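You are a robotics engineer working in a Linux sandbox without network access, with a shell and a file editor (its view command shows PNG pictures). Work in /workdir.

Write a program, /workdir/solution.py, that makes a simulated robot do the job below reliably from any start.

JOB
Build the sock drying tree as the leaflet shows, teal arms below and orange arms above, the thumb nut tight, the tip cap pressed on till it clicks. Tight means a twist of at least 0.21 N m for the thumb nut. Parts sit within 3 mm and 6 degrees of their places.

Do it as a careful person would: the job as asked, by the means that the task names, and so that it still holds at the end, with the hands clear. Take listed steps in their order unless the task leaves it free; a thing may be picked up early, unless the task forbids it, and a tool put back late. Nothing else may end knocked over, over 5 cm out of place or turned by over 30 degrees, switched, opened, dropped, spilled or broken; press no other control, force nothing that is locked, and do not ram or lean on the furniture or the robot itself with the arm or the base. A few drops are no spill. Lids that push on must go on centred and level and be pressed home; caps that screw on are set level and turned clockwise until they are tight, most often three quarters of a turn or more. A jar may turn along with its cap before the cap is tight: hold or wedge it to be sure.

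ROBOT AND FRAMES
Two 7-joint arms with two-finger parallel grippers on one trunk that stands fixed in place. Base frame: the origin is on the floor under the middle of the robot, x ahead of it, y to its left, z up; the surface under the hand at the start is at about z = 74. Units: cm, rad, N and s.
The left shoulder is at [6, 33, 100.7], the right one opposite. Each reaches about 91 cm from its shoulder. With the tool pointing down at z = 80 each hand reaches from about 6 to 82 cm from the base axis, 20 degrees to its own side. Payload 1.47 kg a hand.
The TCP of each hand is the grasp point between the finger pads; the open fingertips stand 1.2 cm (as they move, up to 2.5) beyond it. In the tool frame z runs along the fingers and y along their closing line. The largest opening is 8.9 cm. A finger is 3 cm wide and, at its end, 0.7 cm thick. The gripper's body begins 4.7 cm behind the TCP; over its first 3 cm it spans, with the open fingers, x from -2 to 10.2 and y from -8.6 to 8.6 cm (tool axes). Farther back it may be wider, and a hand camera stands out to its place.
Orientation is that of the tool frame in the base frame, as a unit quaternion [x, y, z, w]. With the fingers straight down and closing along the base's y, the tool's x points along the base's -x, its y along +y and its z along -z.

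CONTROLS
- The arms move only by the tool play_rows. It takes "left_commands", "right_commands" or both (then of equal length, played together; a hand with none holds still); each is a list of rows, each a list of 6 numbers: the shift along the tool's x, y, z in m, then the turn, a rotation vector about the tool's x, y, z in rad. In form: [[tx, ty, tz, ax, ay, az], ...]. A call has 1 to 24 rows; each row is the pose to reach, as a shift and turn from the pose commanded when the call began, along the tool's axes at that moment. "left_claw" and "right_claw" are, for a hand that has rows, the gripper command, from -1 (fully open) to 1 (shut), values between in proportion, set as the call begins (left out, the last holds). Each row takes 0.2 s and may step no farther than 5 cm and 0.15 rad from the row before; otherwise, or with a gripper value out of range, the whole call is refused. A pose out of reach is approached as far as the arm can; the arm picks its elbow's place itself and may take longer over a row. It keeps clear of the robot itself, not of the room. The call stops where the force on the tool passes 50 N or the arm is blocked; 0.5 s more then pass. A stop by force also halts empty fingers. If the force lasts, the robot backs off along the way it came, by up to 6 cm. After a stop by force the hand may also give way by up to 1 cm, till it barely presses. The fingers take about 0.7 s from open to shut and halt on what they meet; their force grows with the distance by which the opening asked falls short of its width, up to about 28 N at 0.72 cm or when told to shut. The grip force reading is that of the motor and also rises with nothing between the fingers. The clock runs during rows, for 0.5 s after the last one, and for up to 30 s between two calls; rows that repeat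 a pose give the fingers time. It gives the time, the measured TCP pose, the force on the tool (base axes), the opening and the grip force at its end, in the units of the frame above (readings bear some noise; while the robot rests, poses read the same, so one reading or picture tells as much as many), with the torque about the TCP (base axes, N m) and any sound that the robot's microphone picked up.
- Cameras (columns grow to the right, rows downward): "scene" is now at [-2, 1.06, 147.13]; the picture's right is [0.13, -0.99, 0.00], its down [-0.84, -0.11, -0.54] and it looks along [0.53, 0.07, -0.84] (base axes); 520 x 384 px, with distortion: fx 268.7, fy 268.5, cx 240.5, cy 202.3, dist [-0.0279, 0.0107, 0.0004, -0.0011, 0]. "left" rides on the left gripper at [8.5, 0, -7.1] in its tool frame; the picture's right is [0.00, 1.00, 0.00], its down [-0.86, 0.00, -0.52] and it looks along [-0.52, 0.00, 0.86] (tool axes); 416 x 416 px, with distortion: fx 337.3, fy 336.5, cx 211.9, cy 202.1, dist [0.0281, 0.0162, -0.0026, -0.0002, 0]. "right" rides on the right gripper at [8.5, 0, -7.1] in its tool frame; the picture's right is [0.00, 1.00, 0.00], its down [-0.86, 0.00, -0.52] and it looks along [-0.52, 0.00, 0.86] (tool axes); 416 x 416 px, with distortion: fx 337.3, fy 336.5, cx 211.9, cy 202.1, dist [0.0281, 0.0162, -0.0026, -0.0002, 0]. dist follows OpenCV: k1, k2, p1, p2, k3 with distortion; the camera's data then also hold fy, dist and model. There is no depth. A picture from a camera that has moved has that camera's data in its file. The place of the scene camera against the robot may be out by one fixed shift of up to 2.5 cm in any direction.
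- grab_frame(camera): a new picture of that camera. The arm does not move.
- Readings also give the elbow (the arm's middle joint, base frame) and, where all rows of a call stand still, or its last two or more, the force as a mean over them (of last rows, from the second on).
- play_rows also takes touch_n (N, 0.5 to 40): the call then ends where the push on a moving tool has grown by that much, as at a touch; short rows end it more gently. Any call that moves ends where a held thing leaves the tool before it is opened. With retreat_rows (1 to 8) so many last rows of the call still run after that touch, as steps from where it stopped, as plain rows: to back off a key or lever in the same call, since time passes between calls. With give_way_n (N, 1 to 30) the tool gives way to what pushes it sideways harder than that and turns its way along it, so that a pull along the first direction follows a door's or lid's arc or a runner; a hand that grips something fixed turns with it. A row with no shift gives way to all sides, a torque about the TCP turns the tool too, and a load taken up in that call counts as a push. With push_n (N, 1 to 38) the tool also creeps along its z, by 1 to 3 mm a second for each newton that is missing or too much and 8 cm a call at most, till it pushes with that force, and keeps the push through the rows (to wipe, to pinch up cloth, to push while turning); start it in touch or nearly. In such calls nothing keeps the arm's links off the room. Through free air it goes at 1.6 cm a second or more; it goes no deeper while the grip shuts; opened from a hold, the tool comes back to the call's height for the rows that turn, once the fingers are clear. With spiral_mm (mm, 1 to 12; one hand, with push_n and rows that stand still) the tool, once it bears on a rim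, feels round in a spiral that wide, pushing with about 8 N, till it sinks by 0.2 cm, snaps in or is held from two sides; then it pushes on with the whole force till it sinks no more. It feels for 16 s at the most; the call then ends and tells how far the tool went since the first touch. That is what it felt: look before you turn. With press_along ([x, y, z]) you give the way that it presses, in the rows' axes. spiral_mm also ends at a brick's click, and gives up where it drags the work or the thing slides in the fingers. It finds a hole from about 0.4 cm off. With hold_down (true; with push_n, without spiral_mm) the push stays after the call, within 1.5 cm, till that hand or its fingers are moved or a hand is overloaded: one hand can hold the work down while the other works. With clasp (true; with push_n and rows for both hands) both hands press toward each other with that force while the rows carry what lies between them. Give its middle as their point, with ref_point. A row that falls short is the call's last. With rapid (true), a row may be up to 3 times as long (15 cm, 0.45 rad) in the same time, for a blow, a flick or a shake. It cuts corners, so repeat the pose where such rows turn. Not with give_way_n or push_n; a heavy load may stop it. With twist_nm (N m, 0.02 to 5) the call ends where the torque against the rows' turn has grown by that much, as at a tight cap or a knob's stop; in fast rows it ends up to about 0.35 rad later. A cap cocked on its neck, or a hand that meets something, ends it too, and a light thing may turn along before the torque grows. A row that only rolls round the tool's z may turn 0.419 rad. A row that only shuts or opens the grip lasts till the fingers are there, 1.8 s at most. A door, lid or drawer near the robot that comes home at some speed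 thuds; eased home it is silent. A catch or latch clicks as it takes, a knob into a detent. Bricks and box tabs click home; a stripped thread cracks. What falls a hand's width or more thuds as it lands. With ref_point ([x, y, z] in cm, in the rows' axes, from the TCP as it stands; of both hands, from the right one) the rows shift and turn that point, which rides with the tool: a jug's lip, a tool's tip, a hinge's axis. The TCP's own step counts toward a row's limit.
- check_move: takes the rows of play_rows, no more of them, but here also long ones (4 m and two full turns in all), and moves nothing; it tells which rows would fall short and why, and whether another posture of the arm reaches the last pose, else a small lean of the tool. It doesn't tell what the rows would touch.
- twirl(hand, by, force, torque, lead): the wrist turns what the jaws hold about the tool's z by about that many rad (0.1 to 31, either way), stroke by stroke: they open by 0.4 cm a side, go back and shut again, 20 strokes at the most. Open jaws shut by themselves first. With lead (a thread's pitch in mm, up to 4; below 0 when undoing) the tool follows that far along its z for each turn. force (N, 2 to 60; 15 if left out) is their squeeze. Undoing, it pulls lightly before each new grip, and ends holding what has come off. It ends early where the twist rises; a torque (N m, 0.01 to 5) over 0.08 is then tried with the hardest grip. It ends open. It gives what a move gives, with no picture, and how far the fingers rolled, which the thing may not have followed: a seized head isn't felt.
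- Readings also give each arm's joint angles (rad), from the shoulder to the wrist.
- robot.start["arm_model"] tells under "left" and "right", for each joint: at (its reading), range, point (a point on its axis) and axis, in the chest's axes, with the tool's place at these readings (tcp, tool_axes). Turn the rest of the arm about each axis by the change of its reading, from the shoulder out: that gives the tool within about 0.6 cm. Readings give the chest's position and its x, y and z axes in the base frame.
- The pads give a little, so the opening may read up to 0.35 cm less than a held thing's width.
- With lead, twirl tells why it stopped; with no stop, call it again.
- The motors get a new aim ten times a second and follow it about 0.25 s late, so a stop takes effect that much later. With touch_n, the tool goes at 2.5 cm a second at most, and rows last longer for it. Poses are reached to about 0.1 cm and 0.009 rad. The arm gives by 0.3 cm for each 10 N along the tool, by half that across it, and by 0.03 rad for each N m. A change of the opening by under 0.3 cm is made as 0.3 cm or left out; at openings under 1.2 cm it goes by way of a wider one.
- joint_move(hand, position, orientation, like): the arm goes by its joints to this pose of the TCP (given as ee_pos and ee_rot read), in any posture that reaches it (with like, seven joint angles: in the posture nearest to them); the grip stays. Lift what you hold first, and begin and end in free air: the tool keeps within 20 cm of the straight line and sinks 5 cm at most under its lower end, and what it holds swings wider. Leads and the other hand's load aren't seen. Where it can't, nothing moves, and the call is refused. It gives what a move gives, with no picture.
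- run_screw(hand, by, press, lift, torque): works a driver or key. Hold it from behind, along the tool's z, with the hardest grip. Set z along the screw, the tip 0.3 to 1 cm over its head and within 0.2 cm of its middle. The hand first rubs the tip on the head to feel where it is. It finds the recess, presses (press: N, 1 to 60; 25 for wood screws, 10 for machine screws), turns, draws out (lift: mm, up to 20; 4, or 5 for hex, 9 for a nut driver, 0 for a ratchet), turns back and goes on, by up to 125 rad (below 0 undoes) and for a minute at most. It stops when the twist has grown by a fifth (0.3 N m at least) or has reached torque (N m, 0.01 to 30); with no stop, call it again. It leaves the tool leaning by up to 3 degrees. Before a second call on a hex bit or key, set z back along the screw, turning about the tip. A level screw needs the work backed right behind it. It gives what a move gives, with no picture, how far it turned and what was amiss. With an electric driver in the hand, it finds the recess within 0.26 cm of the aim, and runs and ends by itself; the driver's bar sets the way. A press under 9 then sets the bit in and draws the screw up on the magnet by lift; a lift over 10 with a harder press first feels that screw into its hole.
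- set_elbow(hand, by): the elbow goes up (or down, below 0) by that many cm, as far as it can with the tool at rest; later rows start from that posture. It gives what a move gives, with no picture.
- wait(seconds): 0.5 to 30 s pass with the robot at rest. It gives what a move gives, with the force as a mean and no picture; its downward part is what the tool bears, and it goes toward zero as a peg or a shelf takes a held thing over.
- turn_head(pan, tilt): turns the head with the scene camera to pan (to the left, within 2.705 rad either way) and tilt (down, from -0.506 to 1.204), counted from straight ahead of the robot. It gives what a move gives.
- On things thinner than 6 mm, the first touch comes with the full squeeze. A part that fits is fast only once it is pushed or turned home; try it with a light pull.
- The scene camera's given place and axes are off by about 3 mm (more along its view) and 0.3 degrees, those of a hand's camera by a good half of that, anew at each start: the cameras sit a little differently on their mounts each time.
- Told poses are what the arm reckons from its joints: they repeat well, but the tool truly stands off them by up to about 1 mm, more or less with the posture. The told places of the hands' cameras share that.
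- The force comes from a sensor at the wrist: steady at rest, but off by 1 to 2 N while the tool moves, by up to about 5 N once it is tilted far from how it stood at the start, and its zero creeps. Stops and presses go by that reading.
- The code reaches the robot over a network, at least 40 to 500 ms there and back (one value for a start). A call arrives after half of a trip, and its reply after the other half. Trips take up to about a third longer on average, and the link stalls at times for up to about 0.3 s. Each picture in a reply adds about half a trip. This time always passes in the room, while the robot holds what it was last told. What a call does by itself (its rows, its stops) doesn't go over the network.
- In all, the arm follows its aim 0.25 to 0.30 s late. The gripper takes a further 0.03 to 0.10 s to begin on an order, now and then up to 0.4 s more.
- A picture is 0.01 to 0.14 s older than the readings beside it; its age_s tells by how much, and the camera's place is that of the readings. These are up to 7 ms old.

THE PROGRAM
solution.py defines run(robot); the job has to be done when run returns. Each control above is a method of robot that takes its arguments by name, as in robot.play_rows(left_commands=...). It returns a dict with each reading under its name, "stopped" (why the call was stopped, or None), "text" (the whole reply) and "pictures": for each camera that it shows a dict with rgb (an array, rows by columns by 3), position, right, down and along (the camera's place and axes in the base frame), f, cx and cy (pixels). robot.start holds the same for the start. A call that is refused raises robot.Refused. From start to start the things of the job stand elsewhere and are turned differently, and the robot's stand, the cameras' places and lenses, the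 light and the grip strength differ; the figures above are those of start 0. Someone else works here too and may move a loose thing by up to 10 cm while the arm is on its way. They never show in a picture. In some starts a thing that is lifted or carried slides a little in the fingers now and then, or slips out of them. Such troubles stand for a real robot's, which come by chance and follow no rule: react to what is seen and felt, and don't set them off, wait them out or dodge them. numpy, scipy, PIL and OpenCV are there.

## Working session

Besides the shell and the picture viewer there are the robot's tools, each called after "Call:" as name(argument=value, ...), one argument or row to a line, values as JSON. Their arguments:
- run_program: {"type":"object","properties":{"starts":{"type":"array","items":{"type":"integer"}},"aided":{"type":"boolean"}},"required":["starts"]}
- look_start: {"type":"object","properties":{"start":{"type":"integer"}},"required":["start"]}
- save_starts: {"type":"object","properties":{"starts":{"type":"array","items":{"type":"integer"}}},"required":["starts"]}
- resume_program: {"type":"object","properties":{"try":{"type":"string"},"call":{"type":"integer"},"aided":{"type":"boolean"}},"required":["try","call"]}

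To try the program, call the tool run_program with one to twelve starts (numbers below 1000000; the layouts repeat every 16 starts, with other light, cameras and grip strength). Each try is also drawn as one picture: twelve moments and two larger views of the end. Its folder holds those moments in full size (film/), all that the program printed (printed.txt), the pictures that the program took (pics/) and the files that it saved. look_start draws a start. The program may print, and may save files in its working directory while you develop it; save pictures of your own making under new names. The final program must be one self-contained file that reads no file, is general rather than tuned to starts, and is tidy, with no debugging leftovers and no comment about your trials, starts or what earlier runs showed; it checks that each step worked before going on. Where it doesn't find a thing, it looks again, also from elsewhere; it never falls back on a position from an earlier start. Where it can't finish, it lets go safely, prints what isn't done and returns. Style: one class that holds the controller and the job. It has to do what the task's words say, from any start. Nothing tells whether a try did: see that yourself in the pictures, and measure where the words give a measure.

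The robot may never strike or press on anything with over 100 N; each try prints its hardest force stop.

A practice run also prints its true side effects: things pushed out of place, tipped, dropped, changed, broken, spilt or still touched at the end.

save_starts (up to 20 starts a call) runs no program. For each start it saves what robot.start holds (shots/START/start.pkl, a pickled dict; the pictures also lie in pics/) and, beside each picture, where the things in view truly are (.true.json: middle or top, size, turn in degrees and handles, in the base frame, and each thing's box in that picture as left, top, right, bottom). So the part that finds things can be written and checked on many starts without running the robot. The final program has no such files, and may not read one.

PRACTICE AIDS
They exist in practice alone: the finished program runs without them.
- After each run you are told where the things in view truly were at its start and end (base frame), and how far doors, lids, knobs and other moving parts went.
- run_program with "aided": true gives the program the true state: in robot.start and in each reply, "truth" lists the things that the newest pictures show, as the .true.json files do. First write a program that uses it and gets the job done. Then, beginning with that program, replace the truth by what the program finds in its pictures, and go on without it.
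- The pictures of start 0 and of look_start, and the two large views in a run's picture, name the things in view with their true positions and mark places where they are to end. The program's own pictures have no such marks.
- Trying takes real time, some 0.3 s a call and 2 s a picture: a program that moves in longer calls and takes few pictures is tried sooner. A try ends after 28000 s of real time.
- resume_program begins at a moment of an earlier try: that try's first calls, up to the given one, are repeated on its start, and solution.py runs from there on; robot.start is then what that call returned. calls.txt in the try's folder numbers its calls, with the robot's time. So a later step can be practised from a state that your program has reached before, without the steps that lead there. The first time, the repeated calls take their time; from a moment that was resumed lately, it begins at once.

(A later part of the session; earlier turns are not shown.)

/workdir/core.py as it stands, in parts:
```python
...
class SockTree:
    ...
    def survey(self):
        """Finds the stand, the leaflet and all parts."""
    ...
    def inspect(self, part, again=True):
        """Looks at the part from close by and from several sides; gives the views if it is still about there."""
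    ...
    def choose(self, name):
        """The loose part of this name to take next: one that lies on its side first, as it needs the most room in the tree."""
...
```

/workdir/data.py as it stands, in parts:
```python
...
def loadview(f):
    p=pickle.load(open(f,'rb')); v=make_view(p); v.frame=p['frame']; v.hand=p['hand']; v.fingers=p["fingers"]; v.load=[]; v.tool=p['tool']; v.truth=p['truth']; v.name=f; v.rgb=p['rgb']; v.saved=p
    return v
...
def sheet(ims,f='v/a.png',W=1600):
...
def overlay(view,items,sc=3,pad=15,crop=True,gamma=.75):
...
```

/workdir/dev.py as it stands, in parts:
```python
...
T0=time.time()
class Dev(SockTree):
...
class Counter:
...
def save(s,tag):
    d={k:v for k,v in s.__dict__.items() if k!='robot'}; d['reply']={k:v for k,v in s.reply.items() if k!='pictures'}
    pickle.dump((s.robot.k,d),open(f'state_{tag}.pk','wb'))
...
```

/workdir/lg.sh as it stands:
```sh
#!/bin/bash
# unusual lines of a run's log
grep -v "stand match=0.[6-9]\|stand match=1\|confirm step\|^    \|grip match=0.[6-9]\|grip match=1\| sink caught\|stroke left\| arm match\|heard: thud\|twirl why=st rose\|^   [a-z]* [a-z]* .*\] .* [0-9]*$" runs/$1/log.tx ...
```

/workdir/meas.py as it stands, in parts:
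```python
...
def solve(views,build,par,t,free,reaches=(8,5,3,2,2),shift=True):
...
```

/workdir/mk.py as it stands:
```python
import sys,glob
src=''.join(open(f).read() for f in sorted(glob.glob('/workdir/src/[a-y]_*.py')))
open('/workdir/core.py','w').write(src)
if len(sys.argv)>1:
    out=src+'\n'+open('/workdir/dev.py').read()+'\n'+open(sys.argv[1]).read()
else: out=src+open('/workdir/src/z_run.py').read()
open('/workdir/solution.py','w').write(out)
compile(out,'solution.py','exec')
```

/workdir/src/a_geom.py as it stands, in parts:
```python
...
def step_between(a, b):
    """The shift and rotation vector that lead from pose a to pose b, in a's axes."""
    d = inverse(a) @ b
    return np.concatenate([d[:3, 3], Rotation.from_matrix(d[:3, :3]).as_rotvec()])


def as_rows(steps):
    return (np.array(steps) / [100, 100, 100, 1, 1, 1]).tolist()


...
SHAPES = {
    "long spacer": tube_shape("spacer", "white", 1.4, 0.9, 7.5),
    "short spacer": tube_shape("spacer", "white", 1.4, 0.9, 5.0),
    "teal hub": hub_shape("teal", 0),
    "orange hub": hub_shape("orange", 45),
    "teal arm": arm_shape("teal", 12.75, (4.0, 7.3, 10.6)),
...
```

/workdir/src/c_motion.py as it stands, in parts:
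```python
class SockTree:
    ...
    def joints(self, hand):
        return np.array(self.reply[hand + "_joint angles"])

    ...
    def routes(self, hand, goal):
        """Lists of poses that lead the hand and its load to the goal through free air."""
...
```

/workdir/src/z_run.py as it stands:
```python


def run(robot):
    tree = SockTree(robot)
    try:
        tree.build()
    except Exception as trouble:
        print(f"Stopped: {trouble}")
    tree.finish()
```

```bash
cd /workdir && ./lg.sh 029_start45 150 | awk '!/out of reach/{if(n)print "   ..oor x" n, last; n=0; print; next}{n++; last=$0}' | head -90; head -c 1500 runs/029_start38/log.txt; cat e5.py
```

```text
 223/33 pick name=long spacer hand=left at=[57.38 4.67 75.46] grasp=[-1.81 0 0.49] tilt=75 cost=3.74
== 1 t=178.8 calls=103
 350/35 pick name=teal hub hand=left at=[51.25 33.19 75.76] grasp=[0 0 1.52] tilt=0 cost=1.12
 415/36 spiral got=[-0.14 0.03 -7.95] 
== 2 t=233.7 calls=129
 445/42 pick name=short spacer hand=left at=[57.74 -3.94 75.43] grasp=[-1.81 0 0.49] tilt=75 cost=6.31
 496/43 put down name=short spacer at=[49.75 26.31 77.55]
 524/55 pick name=thumb nut hand=left at=[39.6 -19.15 75.98] grasp=[0 0 2.07] tilt=0 cost=3.66
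 571/55 put down name=thumb nut at=[31.78 -21.74 75.81]
 595/63 pick name=tip cap hand=right at=[44.73 -22.54 76.36] grasp=[0 0 1.7] tilt=0 cost=1.87
 636/64 put down name=tip cap at=[47.78 -39.69 76.35]
 649/65 pick name=teal arm hand=left at=[40.84 18.35 78.96] grasp=[5 0 1.29] tilt=0 cost=1.86
   ..oor x23  720/68 out of reach at=[39.94 -13.72 92.71]
== 3 t=466.1 calls=266
 770/72 pick name=teal arm hand=right at=[31.9 18.26 78.99] grasp=[5 0 1.29] tilt=0 cost=3.20
== 4 t=515.2 calls=294
 836/76 pick name=teal arm hand=right at=[27.39 18.54 78.9] grasp=[5 0 1.29] tilt=0 cost=3.22
== 5 t=568.2 calls=326
 893/78 pick name=teal arm hand=left at=[38.02 28.28 78.75] grasp=[4.44 -0 1.17] tilt=30 cost=2.28
 1008/87 no plan name=teal arm at=[35.02 -5.07 79.73] axis=[-0 0.01 1]
 1011/90 pick name=teal arm hand=right at=[35.02 -5.07 79.73] grasp=[3 0 1.89] tilt=0 cost=2.39
 1035/95 no plan name=teal arm at=[35.12 -5.13 79.62] axis=[0.02 0.02 1]
 1038/98 pick name=teal arm hand=right at=[35.12 -5.13 79.62] grasp=[2 0 1.89] tilt=0 cost=2.60
 1062/104 no plan name=teal arm at=[35.06 -5.08 79.72] axis=[0 0.01 1]
 1067/108 pick name=teal arm hand=right at=[35.06 -5.08 79.72] grasp=[1 0 1.89] tilt=0 cost=2.85
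   ..oor x1  1076/108 out of reach at=[30.35 -6.68 86.22]
 1091/110 moved name=teal arm by=[-2.52 -2.37 -1.86]
 1104/110 review name=orange hub filled=0.08 seen=4.34
 1163/117 no plan name=teal arm at=[35.03 -5.09 79.71] axis=[-0 0.01 1]
 1167/121 pick name=teal arm hand=right at=[35.03 -5.09 79.71] grasp=[-1 0 1.29] tilt=0 cost=2.93
 1187/124 meeting at=[32.54 5.24 97.04] grasp=[4.13 -0 1.03]
 1205/126 put down name=teal arm at=[35.05 -5.12 79.65]
 1219/131 no plan name=teal arm at=[35.09 -5.12 79.72] axis=[-0.01 0.02 1]
 1223/135 pick name=teal arm hand=right at=[35.09 -5.12 79.72] grasp=[3 0 1.29] tilt=0 cost=2.93
 1250/137 meeting at=[40.54 12.24 89.04] grasp=[8.13 -0 1.03]
 1268/139 put down name=teal arm at=[35.1 -5.13 79.78]
 1283/145 no plan name=teal arm at=[35.08 -5.13 79.73] axis=[-0.01 0.01 1]
 1287/148 pick name=teal arm hand=right at=[35.08 -5.13 79.73] grasp=[0 0 1.89] tilt=0 cost=3.00
 1316/151 meeting at=[32.54 5.24 97.04] grasp=[5.13 -0 1.03]
 1334/153 put down name=teal arm at=[35.05 -5.17 79.7]
 1349/158 no plan name=teal arm at=[35.14 -5.16 79.73] axis=[-0.01 0.02 1]
 1353/162 pick name=teal arm hand=right at=[35.14 -5.16 79.73] grasp=[-1 0 1.89] tilt=0 cost=3.17
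 1383/164 meeting at=[32.54 5.24 97.04] grasp=[4.13 -0 1.03]
 1402/166 put down name=teal arm at=[35.18 -5.15 79.67]
 1418/170 no plan name=teal arm at=[35.27 -5.26 79.55] axis=[0.11 -0.15 0.98]
 1422/174 pick name=teal arm hand=left at=[35.27 -5.26 79.55] grasp=[3.62 0 1.83] tilt=15 cost=3.70
 1451/175 meeting at=None grasp=None
 1471/177 put down name=teal arm at=[35.68 -5.04 79.52]
 1494/183 no plan name=teal arm at=[34.98 -4.73 79.71] axis=[0 -0 1]
 1499/187 pick name=teal arm hand=right at=[34.98 -4.73 79.71] grasp=[-0.5 0 1.29] tilt=0 cost=3.25
 1534/196 no plan name=teal arm at=[34.97 -4.72 79.69] axis=[-0 0.01 1]
 1537/199 pick name=teal arm hand=right at=[34.97 -4.72 79.69] grasp=[5.12 0 1.83] tilt=15 cost=2.89
   ..oor x2  1549/200 out of reach at=[32.9 -5.33 85.96]
 1570/206 no plan name=teal arm at=[34.98 -4.71 79.73] axis=[-0 -0 1]
 1574/210 pick name=teal arm hand=right at=[34.98 -4.71 79.73] grasp=[1.5 0 1.29] tilt=0 cost=3.22
 1607/213 meeting at=[40.54 12.24 89.04] grasp=[6.63 -0 1.03]
 1625/215 put down name=teal arm at=[34.98 -4.69 79.74]
Traceback (most recent call last):
  File "solution.py", line 1802, in run
  File "solution.py", line 1708, in build
  File "solution.py", line 1767, in add
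  File "solution.py", line 1699, in add
RuntimeError: the teal arm could not be fitted

 1634/216 follow match=0.82 step=[0.03 0.13 -0.04 0.05 -0.01 1.71]
 4/0 out of reach at=[40 42 112]
 5/0 out of reach at=[40 42 112]
 7/0 out of reach at=[40 42 112]
 9/1 out of reach at=[40 42 112]
 11/1 out of reach at=[40 42 112]
 12/1 out of reach at=[40 42 112]
 20/1 out of reach at=[39.8 3.99 112.13]
 21/1 out of reach at=[39.8 3.99 112.13]
 23/1 out of reach at=[39.8 3.99 112.13]
 24/1 out of reach at=[39.8 3.99 112.13]
 26/1 out of reach at=[39.8 3.99 112.13]
 28/1 out of reach at=[39.8 3.99 112.13]
 29/1 out of reach at=[36.7 0.38 108.89]
 31/1 out of reach at=[36.7 0.38 108.89]
 33/1 out of reach at=[36.7 0.38 108.89]
 34/1 out of reach at=[36.7 0.38 108.89]
 35/1 out of reach at=[36.7 0.38 108.89]
 37/2 out of reach at=[36.7 0.38 108.89]
 38/2 out of reach at=[41.01 5.19 105.55]
 40/2 out of reach at=[41.01 5.19 105.55]
 41/2 out of reach at=[41.01 5.19 105.55]
 43/2 out of reach at=[41.01 5.19 105.55]
 45/2 out of reach at=[41.01 5.19 105.55]
 46/2 out of reach at=[41.01 5.19 105.55]
 48/2 out of reach at=[39.18 6.17 107.97]
 49/2 out of reach at=[39.18 6.17 107.97]
 50/2 out of reach at=[39.18 6.17 107.97]
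 52/2 out of reach at=[39.18 6.17 107.97]
 54/2 out of reach at=[39.18 6.17 107.97]
 55/2 out of reach at=[39.18 6.17 107.97]
Traceback (most recent call last):
  File "solution.py", line 1802, in run
    try: s.build()
         ~~~~~~~^^
  File "solution.py", line 1702, in build
    self.survey()
    ~~~~~~~~~~~^^
  File "solution.py", line 1068, in survey
    views += self.calibrate(hand)
             ~~~~~~~~~~~~~~^^^^^^
```

```bash
cd /workdir && for r in 34 36 37 40 41 43 44 46 47; do echo "#### $r"; ./lg.sh 029_start$r 130 | awk '!/out of reach/{if(n)print "   ..oor x" n, last; n=0; print; next}{n++; last=$0}' | grep -v "^==\| pick name\| push force\|heard: snap\|follow match=0.[6-9]\| spiral got"; done
```

```text
#### 34
   ..oor x6  224/28 out of reach at=[56.63 21.63 87.93]
 471/34 put down name=thumb nut at=[38.02 -4.71 75.75]
 537/38 put down name=tip cap at=[60.03 -26.65 76.16]
   ..oor x24  682/45 out of reach at=[49.87 1.2 92.7]
 708/46 put down name=teal arm at=[47.99 33.3 78.17]
   ..oor x30  1168/62 out of reach at=[50.04 8.31 104.99]
 1188/62 put down name=orange hub at=[48.01 -26.67 75.93]
 1345/64 stand match=0.50 count=246 shift=[-0.07 -0.04 -0.03]
   ..oor x6  1358/65 out of reach at=[34.89 -14.15 91.6]
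   ..oor x24  1547/70 out of reach at=[40.2 12.36 108.18]
 1564/71 review name=thumb nut filled=0.02 seen=2.58
   ..oor x6  1908/83 out of reach at=[38.27 -4.74 88.89]
 2499/85 twirl 
 2515/85 twists twists=[0 0.31] zero=0.01
#### 36
 427/36 put down name=short spacer at=[59.77 31.32 77.77]
 480/43 put down name=thumb nut at=[37.81 11.43 75.89]
   ..oor x24  623/50 out of reach at=[49.88 -8.71 92.77]
 645/52 put down name=teal arm at=[49.79 33.34 78.3]
   ..oor x24  726/58 out of reach at=[49.88 -8.71 92.77]
 747/59 put down name=teal arm at=[47.78 23.35 78.35]
 2248/92 twists twists=[0 0.37] zero=0.02
 2392/97 follow match=0.58 step=[-0.49 0.02 0 0 -0.01 -0]
#### 37
   ..oor x6  239/28 out of reach at=[62.4 14 88.05]
   ..oor x6  441/32 out of reach at=[44.43 -22.61 91.49]
 490/37 put down name=orange arm at=[41.8 -16.77 78.27]
 531/48 not there match=0.00 count=31 filled=0.00 seen=4.72
   ..oor x2  622/52 out of reach at=[49.85 -8.8 92.7]
   ..oor x36  768/57 out of reach at=[47.97 39.28 91.15]
   ..oor x30  845/61 out of reach at=[42.26 -1.73 92.7]
 863/62 put down name=teal arm at=[55.71 33.21 78.31]
 936/64 review name=tip cap filled=0.00 seen=6.49
   ..oor x6  999/68 out of reach at=[59.23 -26.31 82.84]
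   ..oor x4  1138/72 out of reach at=[40 42 112]
   ..oor x30  1221/75 out of reach at=[49.85 -1.91 104.78]
 1240/75 put down name=orange hub at=[59.72 -36.8 75.92]
   ..oor x24  1302/77 out of reach at=[49.85 -1.91 104.98]
 1324/77 put down name=orange hub at=[59.73 -34.76 75.95]
   ..oor x12  1411/80 out of reach at=[40.54 -16.34 84.1]
   ..oor x36  1511/84 out of reach at=[51.86 -31.5 92.05]
   ..oor x30  1643/87 out of reach at=[46.78 -36.33 91.86]
   ..oor x24  1802/91 out of reach at=[45.87 2.11 100.8]
 1830/92 put down name=orange arm at=[53.74 -34.85 78.29]
 2615/110 twists twists=[0 0.37] zero=0.02
   ..oor x6  2649/111 out of reach at=[40.82 -2.49 94.69]
 2660/115 no plan name=tip cap at=[39.75 -1.1 75.98] axis=[0.03 -0.01 1]
   ..oor x10  2705/123 out of reach at=[39.39 -2.99 94.38]
   ..oor x1  2734/130 out of reach at=[34.39 1.93 80.49]
 2767/130 stand match=0.00 count=0 shift=[0 0 0]
#### 40
   ..oor x6  239/34 out of reach at=[55.99 19.08 86.9]
 455/40 no plan name=teal arm at=[37.29 48.29 74.71] axis=[-0.18 0.98 -0]
 473/47 meeting at=[30.45 -23.53 89.01] grasp=[3.23 -0 1.26]
 554/49 put down name=teal arm at=[45.85 -29.71 78.26]
   ..oor x6  625/54 out of reach at=[52.96 30.91 90.08]
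   ..oor x54  808/60 out of reach at=[37.65 5.83 112.13]
   ..oor x24  1237/73 out of reach at=[45.23 -2.26 100.75]
 1259/75 put down name=orange arm at=[47.83 -29.8 78.25]
 2242/100 twists twists=[0 0.31] zero=0.02
#### 41
 195/26 review name=thumb nut filled=0.39 seen=12.63
   ..oor x6  265/30 out of reach at=[67.24 -9.1 86.74]
 452/40 put down name=thumb nut at=[37.67 16.24 75.81]
   ..oor x30  609/50 out of reach at=[49.78 -6.55 92.65]
 633/51 put down name=teal arm at=[47.7 28.31 78.16]
   ..oor x36  792/56 out of reach at=[65.39 43.83 90.3]
   ..oor x24  857/60 out of reach at=[43.02 3.27 92.65]
 877/61 put down name=teal arm at=[55.7 38.29 78.23]
   ..oor x6  1024/66 out of reach at=[62.84 11.87 85.5]
 2087/89 twists twists=[0 0.38] zero=0.02
   ..oor x3  2117/91 out of reach at=[40.55 -10.97 89.56]
#### 43
   ..oor x6  222/28 out of reach at=[62.2 20.01 88.11]
   PLAY failed left 125 stopped in row 15 (left hand): the held thing left the tool; the commanded pose is now the measured one [ 
 325/30 dropped name=teal hub at=[52.7 11.35 103.89]
 342/32 moved name=teal hub by=[3.21 4.64 0.67]
 467/46 not there match=0.26 count=31 filled=0.00 seen=4.68
   ..oor x24  608/55 out of reach at=[49.85 1.01 93.19]
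 632/57 put down name=teal arm at=[45.82 33.4 78.36]
   ..oor x48  885/66 out of reach at=[51.04 5.84 112.22]
   PLAY failed right 543 stopped in row 8 (right hand): the held thing left the tool; the commanded pose is now the measured one [
 1310/75 dropped name=orange arm at=[60.84 -19.68 88.41]
 1321/76 moved name=orange arm by=[3.86 -2.58 -1.68]
 1329/76 review name=thumb nut filled=0.03 seen=4.05
 1381/77 review name=tip cap filled=0.00 seen=27.39
 1383/79 no plan name=orange arm at=[63.92 -22.73 76.03] axis=[0.25 -0.97 0]
 1404/83 meeting at=[43.27 36.1 89.12] grasp=[3 0 1.29]
   ..oor x6  1436/83 out of reach at=[48.74 35.82 93.41]
 1473/84 put down name=orange arm at=[45.7 32.38 81.35]
 1492/86 moved name=orange arm by=[1.38 5.92 -3.1]
 1505/87 no plan name=orange arm at=[47.06 33.6 76.04] axis=[0.75 0.57 0.32]
 1519/90 no plan name=orange arm at=[46.97 33.55 75.84] axis=[0.79 0.61 0.08]
 1547/94 meeting at=[58.27 -15.37 97.12] grasp=[8.94 0 2.03]
   ..oor x42  1794/99 out of reach at=[45.66 6.92 120.24]
   PLAY failed right 806 stopped in row 10 (right hand): the held thing left the tool; the commanded pose is now the measured one 
 1934/111 dropped name=thumb nut at=[37.15 -0 99.65]
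 1951/112 moved name=thumb nut by=[-2.07 -2.67 -1.2]
 2578/116 twirl 
 2595/116 twists twists=[0 0.33] zero=0.00
#### 44
 350/34 put down name=thumb nut at=[32.85 -6.82 75.73]
 409/43 put down name=tip cap at=[54.84 -26.88 76.23]
   ..oor x24  543/51 out of reach at=[44.71 0.29 92.5]
 567/53 put down name=teal arm at=[42.88 33.25 78.19]
 832/72 not there match=0.07 count=90 filled=0.00 seen=12.11
 843/72 moved name=short spacer by=[-5.35 5.39 -0.01]
 851/73 review name=thumb nut filled=0.15 seen=4.55
   ..oor x6  907/75 out of reach at=[52.18 -0.49 85.46]
 1012/78 no plan name=orange arm at=[49.36 -18.45 75.74] axis=[0.99 0 0.12]
 1028/81 close failed error=[0.03 0.08 -0.05 -0.15 -0.1 0.02]
   ..oor x24  1068/82 out of reach at=[49.43 -18.57 89]
 1074/82 no plan name=orange arm at=[49.34 -18.44 75.78] axis=[1 0 0.08]
 1087/84 close failed error=[0.04 0 -0.93 -0.29 0.01 0.02]
   ..oor x30  1238/95 out of reach at=[49.09 3.77 100.6]
 1264/96 put down name=orange arm at=[44.79 -26.87 78.23]
   ..oor x30  1480/100 out of reach at=[49.48 -18.45 89.08]
 1487/100 no plan name=orange arm at=[49.31 -18.46 75.76] axis=[1 0 0.09]
 1504/103 close failed error=[0.03 -0.03 -0.11 0.07 -0.07 0.06]
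   ..oor x24  1547/104 out of reach at=[49.44 -18.49 89.03]
 1555/105 no plan name=orange arm at=[49.33 -18.44 75.76] axis=[1 0 0.09]
 1593/110 meeting at=[46.84 -19.88 88.95] grasp=[3 0 1.29]
   ..oor x6  1607/110 out of reach at=[53.03 -12.28 91.07]
 1634/111 put down name=orange arm at=[44.77 -26.85 75.63]
 1643/112 no plan name=orange arm at=[44.76 -26.8 75.79] axis=[0 -1 0.08]
   PLAY failed right 781 stopped in row 5 (right hand): the held thing left the tool; the commanded pose is now the measured one [
 1675/114 dropped name=orange arm at=[49.34 -25.87 82.29]
 1688/115 no plan name=orange arm at=[45.44 -26.86 75.8] axis=[0.02 -1 0.1]
 1713/119 meeting at=[46.84 -19.88 88.95] grasp=[4 0 1.29]
   ..oor x6  1758/120 out of reach at=[40 -42 112]
   ..oor x18  1874/122 out of reach at=[54.15 -13.51 89.22]
   ..oor x11  1970/129 out of reach at=[32.87 -6.77 89.13]
 2569/136 twists twists=[0 0.43] zero=0.01
#### 46
   ..oor x6  247/28 out of reach at=[60.7 11.21 86.85]
   ..oor x12  440/33 out of reach at=[61.19 3.51 84.32]
 505/42 put down name=tip cap at=[34.76 -4.8 76.35]
   ..oor x24  732/55 out of reach at=[44.8 2.6 92.69]
 756/56 put down name=teal arm at=[40.79 33.26 78.36]
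   ..oor x12  848/60 out of reach at=[56.67 49.35 90.05]
   ..oor x24  929/65 out of reach at=[38.54 8.13 92.69]
 952/66 put down name=teal arm at=[40.78 33.34 78.33]
   ..oor x72  1881/80 out of reach at=[40.68 6.92 120.26]
 2562/93 twirl 
 2616/93 twists twists=[0 0.24 0.22 0.25 0.29] zero=0.02
   ..oor x13  2669/95 out of reach at=[34.76 -4.73 89.63]
   ..oor x10  2717/102 out of reach at=[32.16 -3.65 89.32]
   ..oor x6  2746/107 out of reach at=[35.59 -5.32 83.2]
#### 47
 428/33 put down name=short spacer at=[27.82 -14.92 77.77]
 485/41 put down name=thumb nut at=[49.76 -36.78 75.77]
 600/89 put down name=tip cap at=[27.81 11.11 76.43]
   ..oor x24  668/93 out of reach at=[39.83 -8.82 92.64]
 689/95 put down name=teal arm at=[45.7 33.08 78.24]
   ..oor x48  998/116 out of reach at=[32.79 -1.94 92.64]
 1014/117 put down name=teal arm at=[45.8 33.09 78.29]
   ..oor x30  1108/121 out of reach at=[33.57 -1.94 92.61]
 1124/122 put down name=teal arm at=[45.76 33.12 78.35]
   ..oor x1  1144/123 out of reach at=[31.79 -1.94 92.64]
   ..oor x36  1253/126 out of reach at=[39.56 -0.49 112.07]
   ..oor x2  1271/127 out of reach at=[49.27 22.69 82.62]
 2553/153 twirl 
 2645/153 twists twists=[0 0.02 0.02 0.02 0.02 0.02 0.02 0.05 0.02 0.03] zero=-0.02
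 2708/153 twirl 
 2797/153 twists twists=[0 0.07 0.1 0.11 0.13 0.15 0.2 0.2 0.23 0.27] zero=-0.02
```

```bash
cd /workdir && cat > e6.py <<'EOF'
import traceback,sys,io
class Dev2(Dev):
    K=0
    def route(s,hand,goal):
        for path in itertools.islice(s.routes(hand, goal), 1):
            steps = [step_between(s.aim[hand], t) for t in path[::-math.ceil(len(path) / 24)][::-1]]
            try: txt=s.robot.check_move(**{hand + "_commands": as_rows(steps)})["text"]
            except s.robot.Refused as e: txt='short REFUSED '+str(e)
            if 'short' in txt:
                q=s.joints(hand); qs=[]
                for t in path: q=s.solve(hand,t,q); qs.append(q)
                print('CHECK',hand,len(path),len(steps),goal[:3,3],'q0',s.joints(hand),'q1',qs[-1],'\n  ',txt[:700].replace('\n',' | '))
                pickle.dump((hand,s.joints(hand),s.aim[hand],path,txt),open(f'chk_{s.K}.pk','wb')); s.K+=1; s.flag=True
            return path
    flag=False
    def travel(s,hand,goal):
        ok=Dev.travel(s,hand,goal)
        if s.flag: print('   -> travel',ok,s.joints(hand)); s.flag=False
        return ok
def run(robot):
    log=open('log.txt','w',buffering=1); out=sys.stdout; sys.stdout=log
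    s=Dev2(Counter(robot)); err=''; s.SAVE=False
    try:
        s.survey()
        for name in ['long spacer','teal hub','teal arm','orange arm']:
            s.inspect(s.choose(name))
    except Exception: err=traceback.format_exc(); print(err)
    save(s,'c')
    sys.stdout=out; print(err[-300:],f'real {time.time()-T0:.0f}')
EOF
python3 mk.py e6.py
```

```text
(no output)
```

Call:
run_program(
  starts=[38,34,37],
  aided=true,
)

```text
start 38: the program ran to its end; ended at 181 s after 104 calls; force stops 0; side effects: none; picture: runs/030_start38/film.png
truly, at the start (base frame, cm): long spacer middle [53.4, 20.9, 78.9], turned 151.0 degrees; teal hub middle [49.6, 40.0, 76.0], turned -93.0 degrees; teal clip arm middle [26.7, 34.0, 77.6], turned -80.0 degrees; teal clip arm middle [37.6, 37.8, 76.9], turned -179.0 degrees; teal clip arm middle [36.3, 28.3, 77.5], turned 90.0 degrees; teal clip arm middle [40.8, 28.3, 77.5], turned 90.0 degrees; lock disc middle [49.3, 27.7, 76.3], turned -90.0 degrees; short spacer middle [58.2, 0.3, 75.4], turned 96.0 degrees; orange hub middle [54.9, -35.6, 75.7], turned -124.0 degrees; orange clip arm middle [27.3, -20.3, 77.5], turned -90.0 degrees; orange clip arm middle [31.8, -20.3, 77.5], turned -90.0 degrees; orange clip arm middle [27.6, -31.1, 76.9], turned -150.0 degrees; orange clip arm middle [44.6, -18.5, 76.9], turned -89.0 degrees; lock disc middle [49.3, -21.3, 76.3], turned -90.0 degrees; thumb nut middle [26.8, 8.4, 75.9], turned 153.0 degrees; yellow tip cap middle [21.5, 22.2, 75.0], turned -107.0 degrees
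truly, at the end (base frame, cm): long spacer middle [53.4, 20.9, 78.9], turned 151.0 degrees; teal hub middle [49.6, 40.0, 76.0], turned -93.0 degrees; teal clip arm middle [26.7, 34.0, 77.6], turned -80.0 degrees; teal clip arm middle [37.6, 37.8, 76.9], turned -179.0 degrees; teal clip arm middle [36.3, 28.3, 77.5], turned 90.0 degrees; teal clip arm middle [40.8, 28.3, 77.5], turned 90.0 degrees; lock disc middle [49.3, 27.7, 76.3], turned -90.0 degrees; short spacer middle [58.2, 0.3, 75.4], turned 96.0 degrees; orange hub middle [54.9, -35.6, 75.7], turned -124.0 degrees; orange clip arm middle [27.3, -20.3, 77.5], turned -90.0 degrees; orange clip arm middle [31.8, -20.3, 77.5], turned -90.0 degrees; orange clip arm middle [27.6, -31.1, 76.9], turned -150.0 degrees; orange clip arm middle [44.6, -18.5, 76.9], turned -89.0 degrees; lock disc middle [49.3, -21.3, 76.3], turned -90.0 degrees; thumb nut middle [26.8, 8.4, 75.9], turned 153.0 degrees; yellow tip cap middle [21.5, 22.2, 75.0], turned -107.0 degrees
 real 146

start 34: the program ran to its end; ended at 157 s after 99 calls; force stops 0; side effects: none; picture: runs/030_start34/film.png
truly, at the start (base frame, cm): long spacer middle [56.6, 21.6, 78.9], turned 131.0 degrees; teal hub middle [55.2, 46.3, 76.0], turned 123.0 degrees; teal clip arm middle [37.3, 33.3, 77.5], turned 90.0 degrees; teal clip arm middle [41.8, 33.3, 77.5], turned 90.0 degrees; teal clip arm middle [46.3, 33.3, 77.5], turned 90.0 degrees; teal clip arm middle [42.5, 45.6, 76.9], turned -139.0 degrees; lock disc middle [59.3, 32.7, 76.3], turned -90.0 degrees; short spacer middle [60.7, -4.8, 77.7], turned -117.0 degrees; orange hub middle [51.3, -27.2, 76.0], turned 87.0 degrees; orange clip arm middle [37.3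, -15.3, 77.5], turned -90.0 degrees; orange clip arm middle [49.3, -14.0, 77.4], turned -94.0 degrees; orange clip arm middle [61.5, -34.0, 75.7], turned -6.0 degrees; orange clip arm middle [35.2, -24.3, 76.8], turned 161.0 degrees; lock disc middle [59.3, -16.3, 76.3], turned -90.0 degrees; thumb nut middle [37.9, 4.8, 75.9], turned -145.0 degrees; yellow tip cap middle [48.6, -6.7, 76.2], turned -168.0 degrees
truly, at the end (base frame, cm): long spacer middle [56.6, 21.6, 78.9], turned 131.0 degrees; teal hub middle [55.2, 46.3, 76.0], turned 123.0 degrees; teal clip arm middle [37.3, 33.3, 77.5], turned 90.0 degrees; teal clip arm middle [41.8, 33.3, 77.5], turned 90.0 degrees; teal clip arm middle [46.3, 33.3, 77.5], turned 90.0 degrees; teal clip arm middle [42.5, 45.6, 76.9], turned -139.0 degrees; lock disc middle [59.3, 32.7, 76.3], turned -90.0 degrees; short spacer middle [60.7, -4.8, 77.7], turned -117.0 degrees; orange hub middle [51.3, -27.2, 76.0], turned 87.0 degrees; orange clip arm middle [37.3, -15.3, 77.5], turned -90.0 degrees; orange clip arm middle [49.3, -14.0, 77.4], turned -94.0 degrees; orange clip arm middle [61.5, -34.0, 75.7], turned -6.0 degrees; orange clip arm middle [35.2, -24.3, 76.8], turned 161.0 degrees; lock disc middle [59.3, -16.3, 76.3], turned -90.0 degrees; thumb nut middle [37.9, 4.8, 75.9], turned -145.0 degrees; yellow tip cap middle [48.6, -6.7, 76.2], turned -168.0 degrees
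 real 131

start 37: the program ran to its end; ended at 167 s after 103 calls; force stops 0; side effects: none; picture: runs/030_start37/film.png
truly, at the start (base frame, cm): long spacer middle [62.4, 14.0, 78.9], turned -177.0 degrees; teal hub middle [60.6, 36.2, 76.0], turned 23.0 degrees; teal clip arm middle [37.3, 23.3, 77.5], turned 90.0 degrees; teal clip arm middle [47.8, 39.0, 76.6], turned 72.0 degrees; teal clip arm middle [46.3, 23.3, 77.5], turned 90.0 degrees; teal clip arm middle [50.8, 23.3, 77.5], turned 90.0 degrees; lock disc middle [59.3, 22.7, 76.3], turned -90.0 degrees; short spacer middle [68.7, 4.9, 75.4], turned 96.0 degrees; orange hub middle [60.5, -43.5, 75.4], turned 175.0 degrees; orange clip arm middle [37.3, -25.3, 77.5], turned -90.0 degrees; orange clip arm middle [46.7, -36.2, 76.9], turned -87.0 degrees; orange clip arm middle [46.7, -21.2, 77.2], turned -74.0 degrees; orange clip arm middle [52.0, -31.2, 77.4], turned -75.0 degrees; lock disc middle [59.3, -26.3, 76.3], turned -90.0 degrees; thumb nut middle [35.5, 7.3, 75.9], turned 17.0 degrees; yellow tip cap middle [37.3, -6.6, 76.2], turned 69.0 degrees
truly, at the end (base frame, cm): long spacer middle [62.4, 14.0, 78.9], turned -177.0 degrees; teal hub middle [60.6, 36.2, 76.0], turned 23.0 degrees; teal clip arm middle [37.3, 23.3, 77.5], turned 90.0 degrees; teal clip arm middle [47.8, 39.0, 76.6], turned 72.0 degrees; teal clip arm middle [46.3, 23.3, 77.5], turned 90.0 degrees; teal clip arm middle [50.8, 23.3, 77.5], turned 90.0 degrees; lock disc middle [59.3, 22.7, 76.3], turned -90.0 degrees; short spacer middle [68.7, 4.9, 75.4], turned 96.0 degrees; orange hub middle [60.5, -43.5, 75.4], turned 175.0 degrees; orange clip arm middle [37.3, -25.3, 77.5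], turned -90.0 degrees; orange clip arm middle [46.7, -36.2, 76.9], turned -87.0 degrees; orange clip arm middle [46.7, -21.2, 77.2], turned -74.0 degrees; orange clip arm middle [52.0, -31.2, 77.4], turned -75.0 degrees; lock disc middle [59.3, -26.3, 76.3], turned -90.0 degrees; thumb nut middle [35.5, 7.3, 75.9], turned 17.0 degrees; yellow tip cap middle [37.3, -6.6, 76.2], turned 69.0 degrees
 real 138
```

```bash
cd /workdir && for r in 38 34 37; do echo "## $r"; cut -c1-560 runs/030_start$r/log.txt; done
```

```text
## 38
CHECK left 43 22 [ 40.  42. 112.] q0 [-1.02 -0.59  0.73  2.02  0.38  1.58  2.77] q1 [-0.05 -0.42 -0.16  2.   -0.06  1.55 -2.29] 
   left hand would fall short: row 14, 15, 16, 17, 18, 19, 20 (row 14: the arm would meet the robot's body; short by 0.1 cm and 1.501 rad; another posture of the arm reaches the last pose)
   -> travel True [-0.04 -0.41 -0.17  2.   -0.07  1.56 -2.28]
## 34
## 37
CHECK right 39 20 [ 44.43 -22.6   91.5 ] q0 [-0.28 -0.41  0.02  2.    0.01  1.55 -2.36] q1 [-0.85 -0.56  1.02  2.51  0.77  0.91  2.08] 
   right hand would fall short: row 14, 15, 16, 17, 18 (row 14: joint 2, 7 at its end (1 is at the shoulder); short by 0.2 cm and 0.96 rad; another posture of the arm reaches the last pose)
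   -> travel True [-0.86 -0.56  1.02  2.51  0.78  0.92  2.07]
CHECK right 33 17 [ 46.65 -20.89  91.81] q0 [-0.86 -0.56  1.02  2.51  0.78  0.92  2.07] q1 [-0.42 -0.13  0.69  2.3   0.12  0.94 -1.31] 
   right hand would fall short: row 14, 15, 16, 17 (row 14: joint 7 at its end (1 is at the shoulder); short by 0.1 cm and 1.676 rad; another posture of the arm reaches the last pose)
   -> travel True [-0.36 -0.12  0.63  2.29  0.11  0.94 -1.3 ]
```

```bash
cd /workdir && awk '/ 893\/78/,/ 1283\/145/' runs/029_start45/log.txt | cut -c1-170; cat t17.py; cat t19.py; cat t12.py | head -30; cat ed.py
```

```text
 893/78 pick name=teal arm hand=left at=[38.02 28.28 78.75] grasp=[4.44 -0 1.17] tilt=30 cost=2.28
 915/79 grip match=0.88 count=58 change=[0.2 -0.02 0.09 0.09 1.45 -0.05]
 915/79 stand match=0.88 count=204 shift=[-0.03 -0.05 -0.04]
 923/79 sink caught=1.00 depth=2.00 first=1.18 got=[-0.09 0.04 -1.96] force=[0.2 -0.5 0.4]
   heard: thud 350
 930/79 stand match=0.84 count=313 shift=[0 -0.01 -0.03]
 930/79 confirm step=[0.06 -0.07 -0.22 0.3 9.58 -2.58] match=0.35 count=98 filled=0.42
 934/79 stand match=0.84 count=194 shift=[0.08 -0.05 -0.03]
 934/79 confirm step=[-0 0.12 -0.32 0.08 -0.27 -7.11] match=0.29 count=228 filled=0.27
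 938/79 stand match=0.88 count=365 shift=[-0.05 0 0.02]
 938/80 confirm step=[0.13 0.04 -0.21 0 -2.82 3.7] match=0.26 count=348 filled=0.24
 1008/87 no plan name=teal arm at=[35.02 -5.07 79.73] axis=[-0 0.01 1]
 1011/90 pick name=teal arm hand=right at=[35.02 -5.07 79.73] grasp=[3 0 1.89] tilt=0 cost=2.39
 1035/95 no plan name=teal arm at=[35.12 -5.13 79.62] axis=[0.02 0.02 1]
 1038/98 pick name=teal arm hand=right at=[35.12 -5.13 79.62] grasp=[2 0 1.89] tilt=0 cost=2.60
 1062/104 no plan name=teal arm at=[35.06 -5.08 79.72] axis=[0 0.01 1]
 1067/108 pick name=teal arm hand=right at=[35.06 -5.08 79.72] grasp=[1 0 1.89] tilt=0 cost=2.85
 1076/108 out of reach at=[30.35 -6.68 86.22]
 1091/110 moved name=teal arm by=[-2.52 -2.37 -1.86]
 1104/110 review name=orange hub filled=0.08 seen=4.34
 1163/117 no plan name=teal arm at=[35.03 -5.09 79.71] axis=[-0 0.01 1]
 1167/121 pick name=teal arm hand=right at=[35.03 -5.09 79.71] grasp=[-1 0 1.29] tilt=0 cost=2.93
 1187/124 meeting at=[32.54 5.24 97.04] grasp=[4.13 -0 1.03]
 1205/126 put down name=teal arm at=[35.05 -5.12 79.65]
 1219/131 no plan name=teal arm at=[35.09 -5.12 79.72] axis=[-0.01 0.02 1]
 1223/135 pick name=teal arm hand=right at=[35.09 -5.12 79.72] grasp=[3 0 1.29] tilt=0 cost=2.93
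 1250/137 meeting at=[40.54 12.24 89.04] grasp=[8.13 -0 1.03]
 1268/139 put down name=teal arm at=[35.1 -5.13 79.78]
 1283/145 no plan name=teal arm at=[35.08 -5.13 79.73] axis=[-0.01 0.01 1]
from data import *
import sys
fs=sorted(glob.glob(f'runs/{sys.argv[1]}/*.pkl'))
for f in fs:
    p=pickle.load(open(f,'rb'))
    if p['held'] and p['fitted'] in eval(sys.argv[2]):
        name,grip=p['held']; sh=SHAPES[name]; t=p['tool']@grip
        c=apply(t,[sh.length/2-.31,0,-.94]) if sh.kind=='arm' else t[:3,3]
        T=[x for x in p['truth'] if all(w in x['name'] for w in name.split())]
        x=min(T,key=lambda x:np.linalg.norm(c-x['centre'])) if T else None
        print(f[-13:],p['t'],name,c,'yaw %.1f tilt %.1f'%(math.degrees(math.atan2(t[1,0],t[0,0])),math.degrees(math.acos(t[2,2]))),x and (x['centre'],x['yaw'],x['tilt']),'stand',p['stand'][:2,3],[(y['centre'],y['yaw'],y['tilt']) for y in p['truth'] if y['name']=='teal hub'])
from data import *
import sys
ims=[]
for f in sys.argv[1:]:
    f=glob.glob('runs/'+f+'_*.pkl')[0]; v=loadview(f); p=v.saved
    items=[(STAND,p['stand'])]
    if p['held']: items.append((SHAPES[p['held'][0]],p['tool']@p['held'][1]))
    ims.append(overlay(v,items,sc=1.25,crop=False))
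sheet(ims)
from data import *
import sys,time
def state(run,k):
    _,d=pickle.load(open(f'runs/{run}/state_{k}.pk','rb')); s=SockTree.__new__(SockTree); s.__dict__.update(d)
    for p in s.parts: p.shape=SHAPES[p.name]
    s.room=[x for h in SIDE for x in placed([drum(9,-40,11)],s.chest@pose(s.model[h]['point'][0]))]+placed(WALLS,s.board)
    return s
if __name__=='__main__':
  rng=np.random.default_rng(int(sys.argv[2]))
  for it in range(int(sys.argv[3])):
    k=int(rng.choice(eval(sys.argv[1]))); s=state(rng.choice(['026_start16','026_start17']),k)
    part=[p for p in s.loose() if p.name==STEPS[k]][0]; sh=part.shape
    roll=rng.choice({'arm':(90,-90,90,-90,180),'spacer':(90,),'cap':(0,90,90)}.get(sh.kind,(0,)))
    lay=spin(X,roll)@inverse(sh.solids[0].frame); b=moved(sh.balls,lay); lay=pose(-Z*(b[:,2]-b[:,3]).min())@lay
    W=stack(s.ground+s.things(part))
    while 1:
        r,a=rng.uniform(2,24),rng.uniform(0,6.28); xy=r*np.array([math.cos(a),math.sin(a)])
        if xy[0]<-17: continue
        for z in (-1.2,0,TRAY_FLOOR,2.2)[:4 if sh.kind=='arm' and r<7 else 3]:
            t=s.board@pose([*xy,z],turn(Z,rng.uniform(0,360)))@lay; b=moved(sh.balls,t)
            c=clearance(b,W)
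            if abs(c)<0.06 and clearance(moved(b,pose(-Z*.3)),W)<-.2 and (z<=0 or r<8): break
        else: continue
        break
    part.pose=t; part.misses=[]; T=time.time(); msg=''
    p=s.plan(part,s.seats(part))
    if p: msg=f'direct {p.hand} cost {p.cost:.1f} lean {math.degrees(math.acos(-(t@p.flip@p.grasp.tool)[2,2])):.0f}'
    else:
        p=s.plan(part,s.rests(part,s.middle(part)),rough=True)
        if not p: msg='NONE'
def sub(f,pairs):
    s=open(f).read()
    for a,b in pairs:
        assert s.count(a)==1,(f,a,s.count(a))
        s=s.replace(a,b)
    open(f,'w').write(s)
def method(f,name,new):
    """replace a whole method (or append after another with name '+after')"""
    import re
    s=open(f).read(); add=name.startswith('+'); name=name.lstrip('+')
    m=re.search(r'^    def '+name+r'\(.*?(?=^    def |^    # ---|\Z)',s,re.S|re.M); assert m,name
    new=new.strip('\n')+'\n'; last=m.end()==len(s)
    body=(m.group(0).rstrip('\n')+'\n\n' if add else '')+(new if new.strip() else '')
    if body and not last: body+='\n'
    open(f,'w').write(s[:m.start()]+body+s[m.end():])
```

```bash
cd /workdir && python3 t17.py 029_start45 "[5]" | cut -c1-230; python3 t17.py 029_start42 "[10,11,12]" | cut -c1-200
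```

```text
/061_left.pkl 600.2 teal arm [31.72 -6.73 90.46] yaw -180.0 tilt 0.2 ([31.5, -6.7, 90.4], 0.0, 1) stand [39.81 -6.69] [([39.8, -6.7, 86.6], 180.0, 3)]
/131_left.pkl 1165.7 orange arm [35.27  7.86 98.69] yaw 135.1 tilt 0.2 ([35.2, 7.9, 98.7], 135.0, 0) stand [39.87  3.21] [([39.8, 3.2, 86.5], 1.0, 0)]
/132_left.pkl 1173.8 orange arm [35.25  7.81 98.77] yaw 135.0 tilt 0.4 ([35.3, 7.7, 98.9], 135.0, 0) stand [39.83  3.21] [([39.8, 3.2, 86.5], 1.0, 0)]
/133_left.pkl 1182.0 orange arm [35.17  7.8  98.62] yaw 135.0 tilt 0.3 ([35.3, 7.7, 98.9], 135.0, 1) stand [39.8  3.2] [([39.8, 3.2, 86.5], 1.0, 0)]
/134_left.pkl 1190.1 orange arm [35.22  7.79 98.71] yaw 135.1 tilt 0.3 ([35.4, 7.6, 99.0], 135.0, 1) stand [39.8  3.2] [([39.8, 3.2, 86.5], 1.0, 0)]
/135_left.pkl 1203.0 orange arm [29.64 -9.65 81.32] yaw 134.6 tilt 0.5 ([29.8, -9.8, 81.6], 135.0, 1) stand [39.81  3.21] [([39.8, 3.2, 86.5], 1.0, 0)]
139_right.pkl 1250.5 orange arm [44.37 -1.45 98.67] yaw -44.9 tilt 0.3 ([44.3, -1.5, 98.5], -45.0, 2) stand [39.81  3.21] [([39.8, 3.2, 86.5], 1.0, 0)]
150_right.pkl 1336.4 orange arm [35.02 26.67 88.5 ] yaw -60.2 tilt 45.1 ([35.2, 26.8, 88.2], -62.0, 45) stand [39.89  3.23] [([39.8, 3.2, 86.5], 1.0, 0)]
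156_right.pkl 1427.5 orange arm [35.27  7.84 98.66] yaw 135.1 tilt 0.3 ([35.6, 7.5, 98.5], -45.0, 1) stand [39.89  3.23] [([39.8, 3.2, 86.5], 1.0, 0)]
163_right.pkl 1497.4 orange arm [29.9  28.84 80.13] yaw -0.1 tilt 90.1 ([29.7, 28.8, 80.6], 0.0, 104) stand [39.71  3.3 ] [([39.8, 3.2, 86.5], 1.0, 0)]
/187_left.pkl 1774.2 orange arm [ 43.28 -19.97  88.46] yaw -149.8 tilt 44.9 ([43.9, -19.6, 88.5], -148.0, 43) stand [39.71  3.3 ] [([39.8, 3.2, 86.5], 1.0, 0)]
189_right.pkl 1801.5 orange arm [35.07 -1.32 98.66] yaw -134.8 tilt 0.1 ([35.7, -0.6, 98.8], -135.0, 4) stand [39.71  3.3 ] [([39.8, 3.2, 86.5], 1.0, 0)]
190_right.pkl 1836.7 orange arm [35.3  -1.42 98.72] yaw -134.7 tilt 0.4 ([35.5, -1.3, 99.4], -135.0, 14) stand [39.87  3.23] [([39.8, 3.2, 86.5], 1.0, 0)]
191_right.pkl 1877.5 orange arm [35.27 -1.31 98.73] yaw -135.1 tilt 0.2 ([35.4, -1.2, 99.5], -135.0, 14) stand [39.87  3.29] [([39.8, 3.2, 86.5], 0.0, 0)]
192_right.pkl 1904.0 orange arm [35.26 -1.44 98.67] yaw -135.1 tilt 0.4 ([35.3, -1.4, 99.5], -135.0, 14) stand [39.91  3.25] [([39.8, 3.2, 86.5], 0.0, 0)]
193_right.pkl 1936.3 orange arm [ 35.74 -29.82  81.4 ] yaw -179.9 tilt 0.1 ([35.6, -29.8, 82.2], 180.0, 14) stand [39.87  3.26] [([39.8, 3.2, 86.5], 0.0, 0)]
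197_right.pkl 1972.7 orange arm [35.2 -1.3 98.7] yaw -135.1 tilt 0.3 ([35.2, -1.3, 98.7], -135.0, 0) stand [39.87  3.26] [([39.8, 3.2, 86.5], 0.0, 0)]
```

```bash
cd /workdir && cat > t29.py <<'EOF'
from data import *
import sys
ims=[]
for f in sys.argv[1:]:
    f=glob.glob('runs/'+f+'_*.pkl')[0]; v=loadview(f); p=v.saved
    items=[]
    if p['held']: items.append((SHAPES[p['held'][0]],p['tool']@p['held'][1]))
    ims.append(overlay(v,items,sc=1.25,crop=False))
sheet(ims,W=2100)
EOF
python3 t29.py 029_start45/0{58,59,60,61} 029_start42/15{3,4,5,6}; ls runs/029_start42/15*
```

```text
runs/029_start42/150_right.pkl
runs/029_start42/151_right.pkl
runs/029_start42/152_right.pkl
runs/029_start42/153_left.pkl
runs/029_start42/154_left.pkl
runs/029_start42/155_right.pkl
runs/029_start42/156_right.pkl
runs/029_start42/157_right.pkl
runs/029_start42/158_left.pkl
runs/029_start42/159_left.pkl
```

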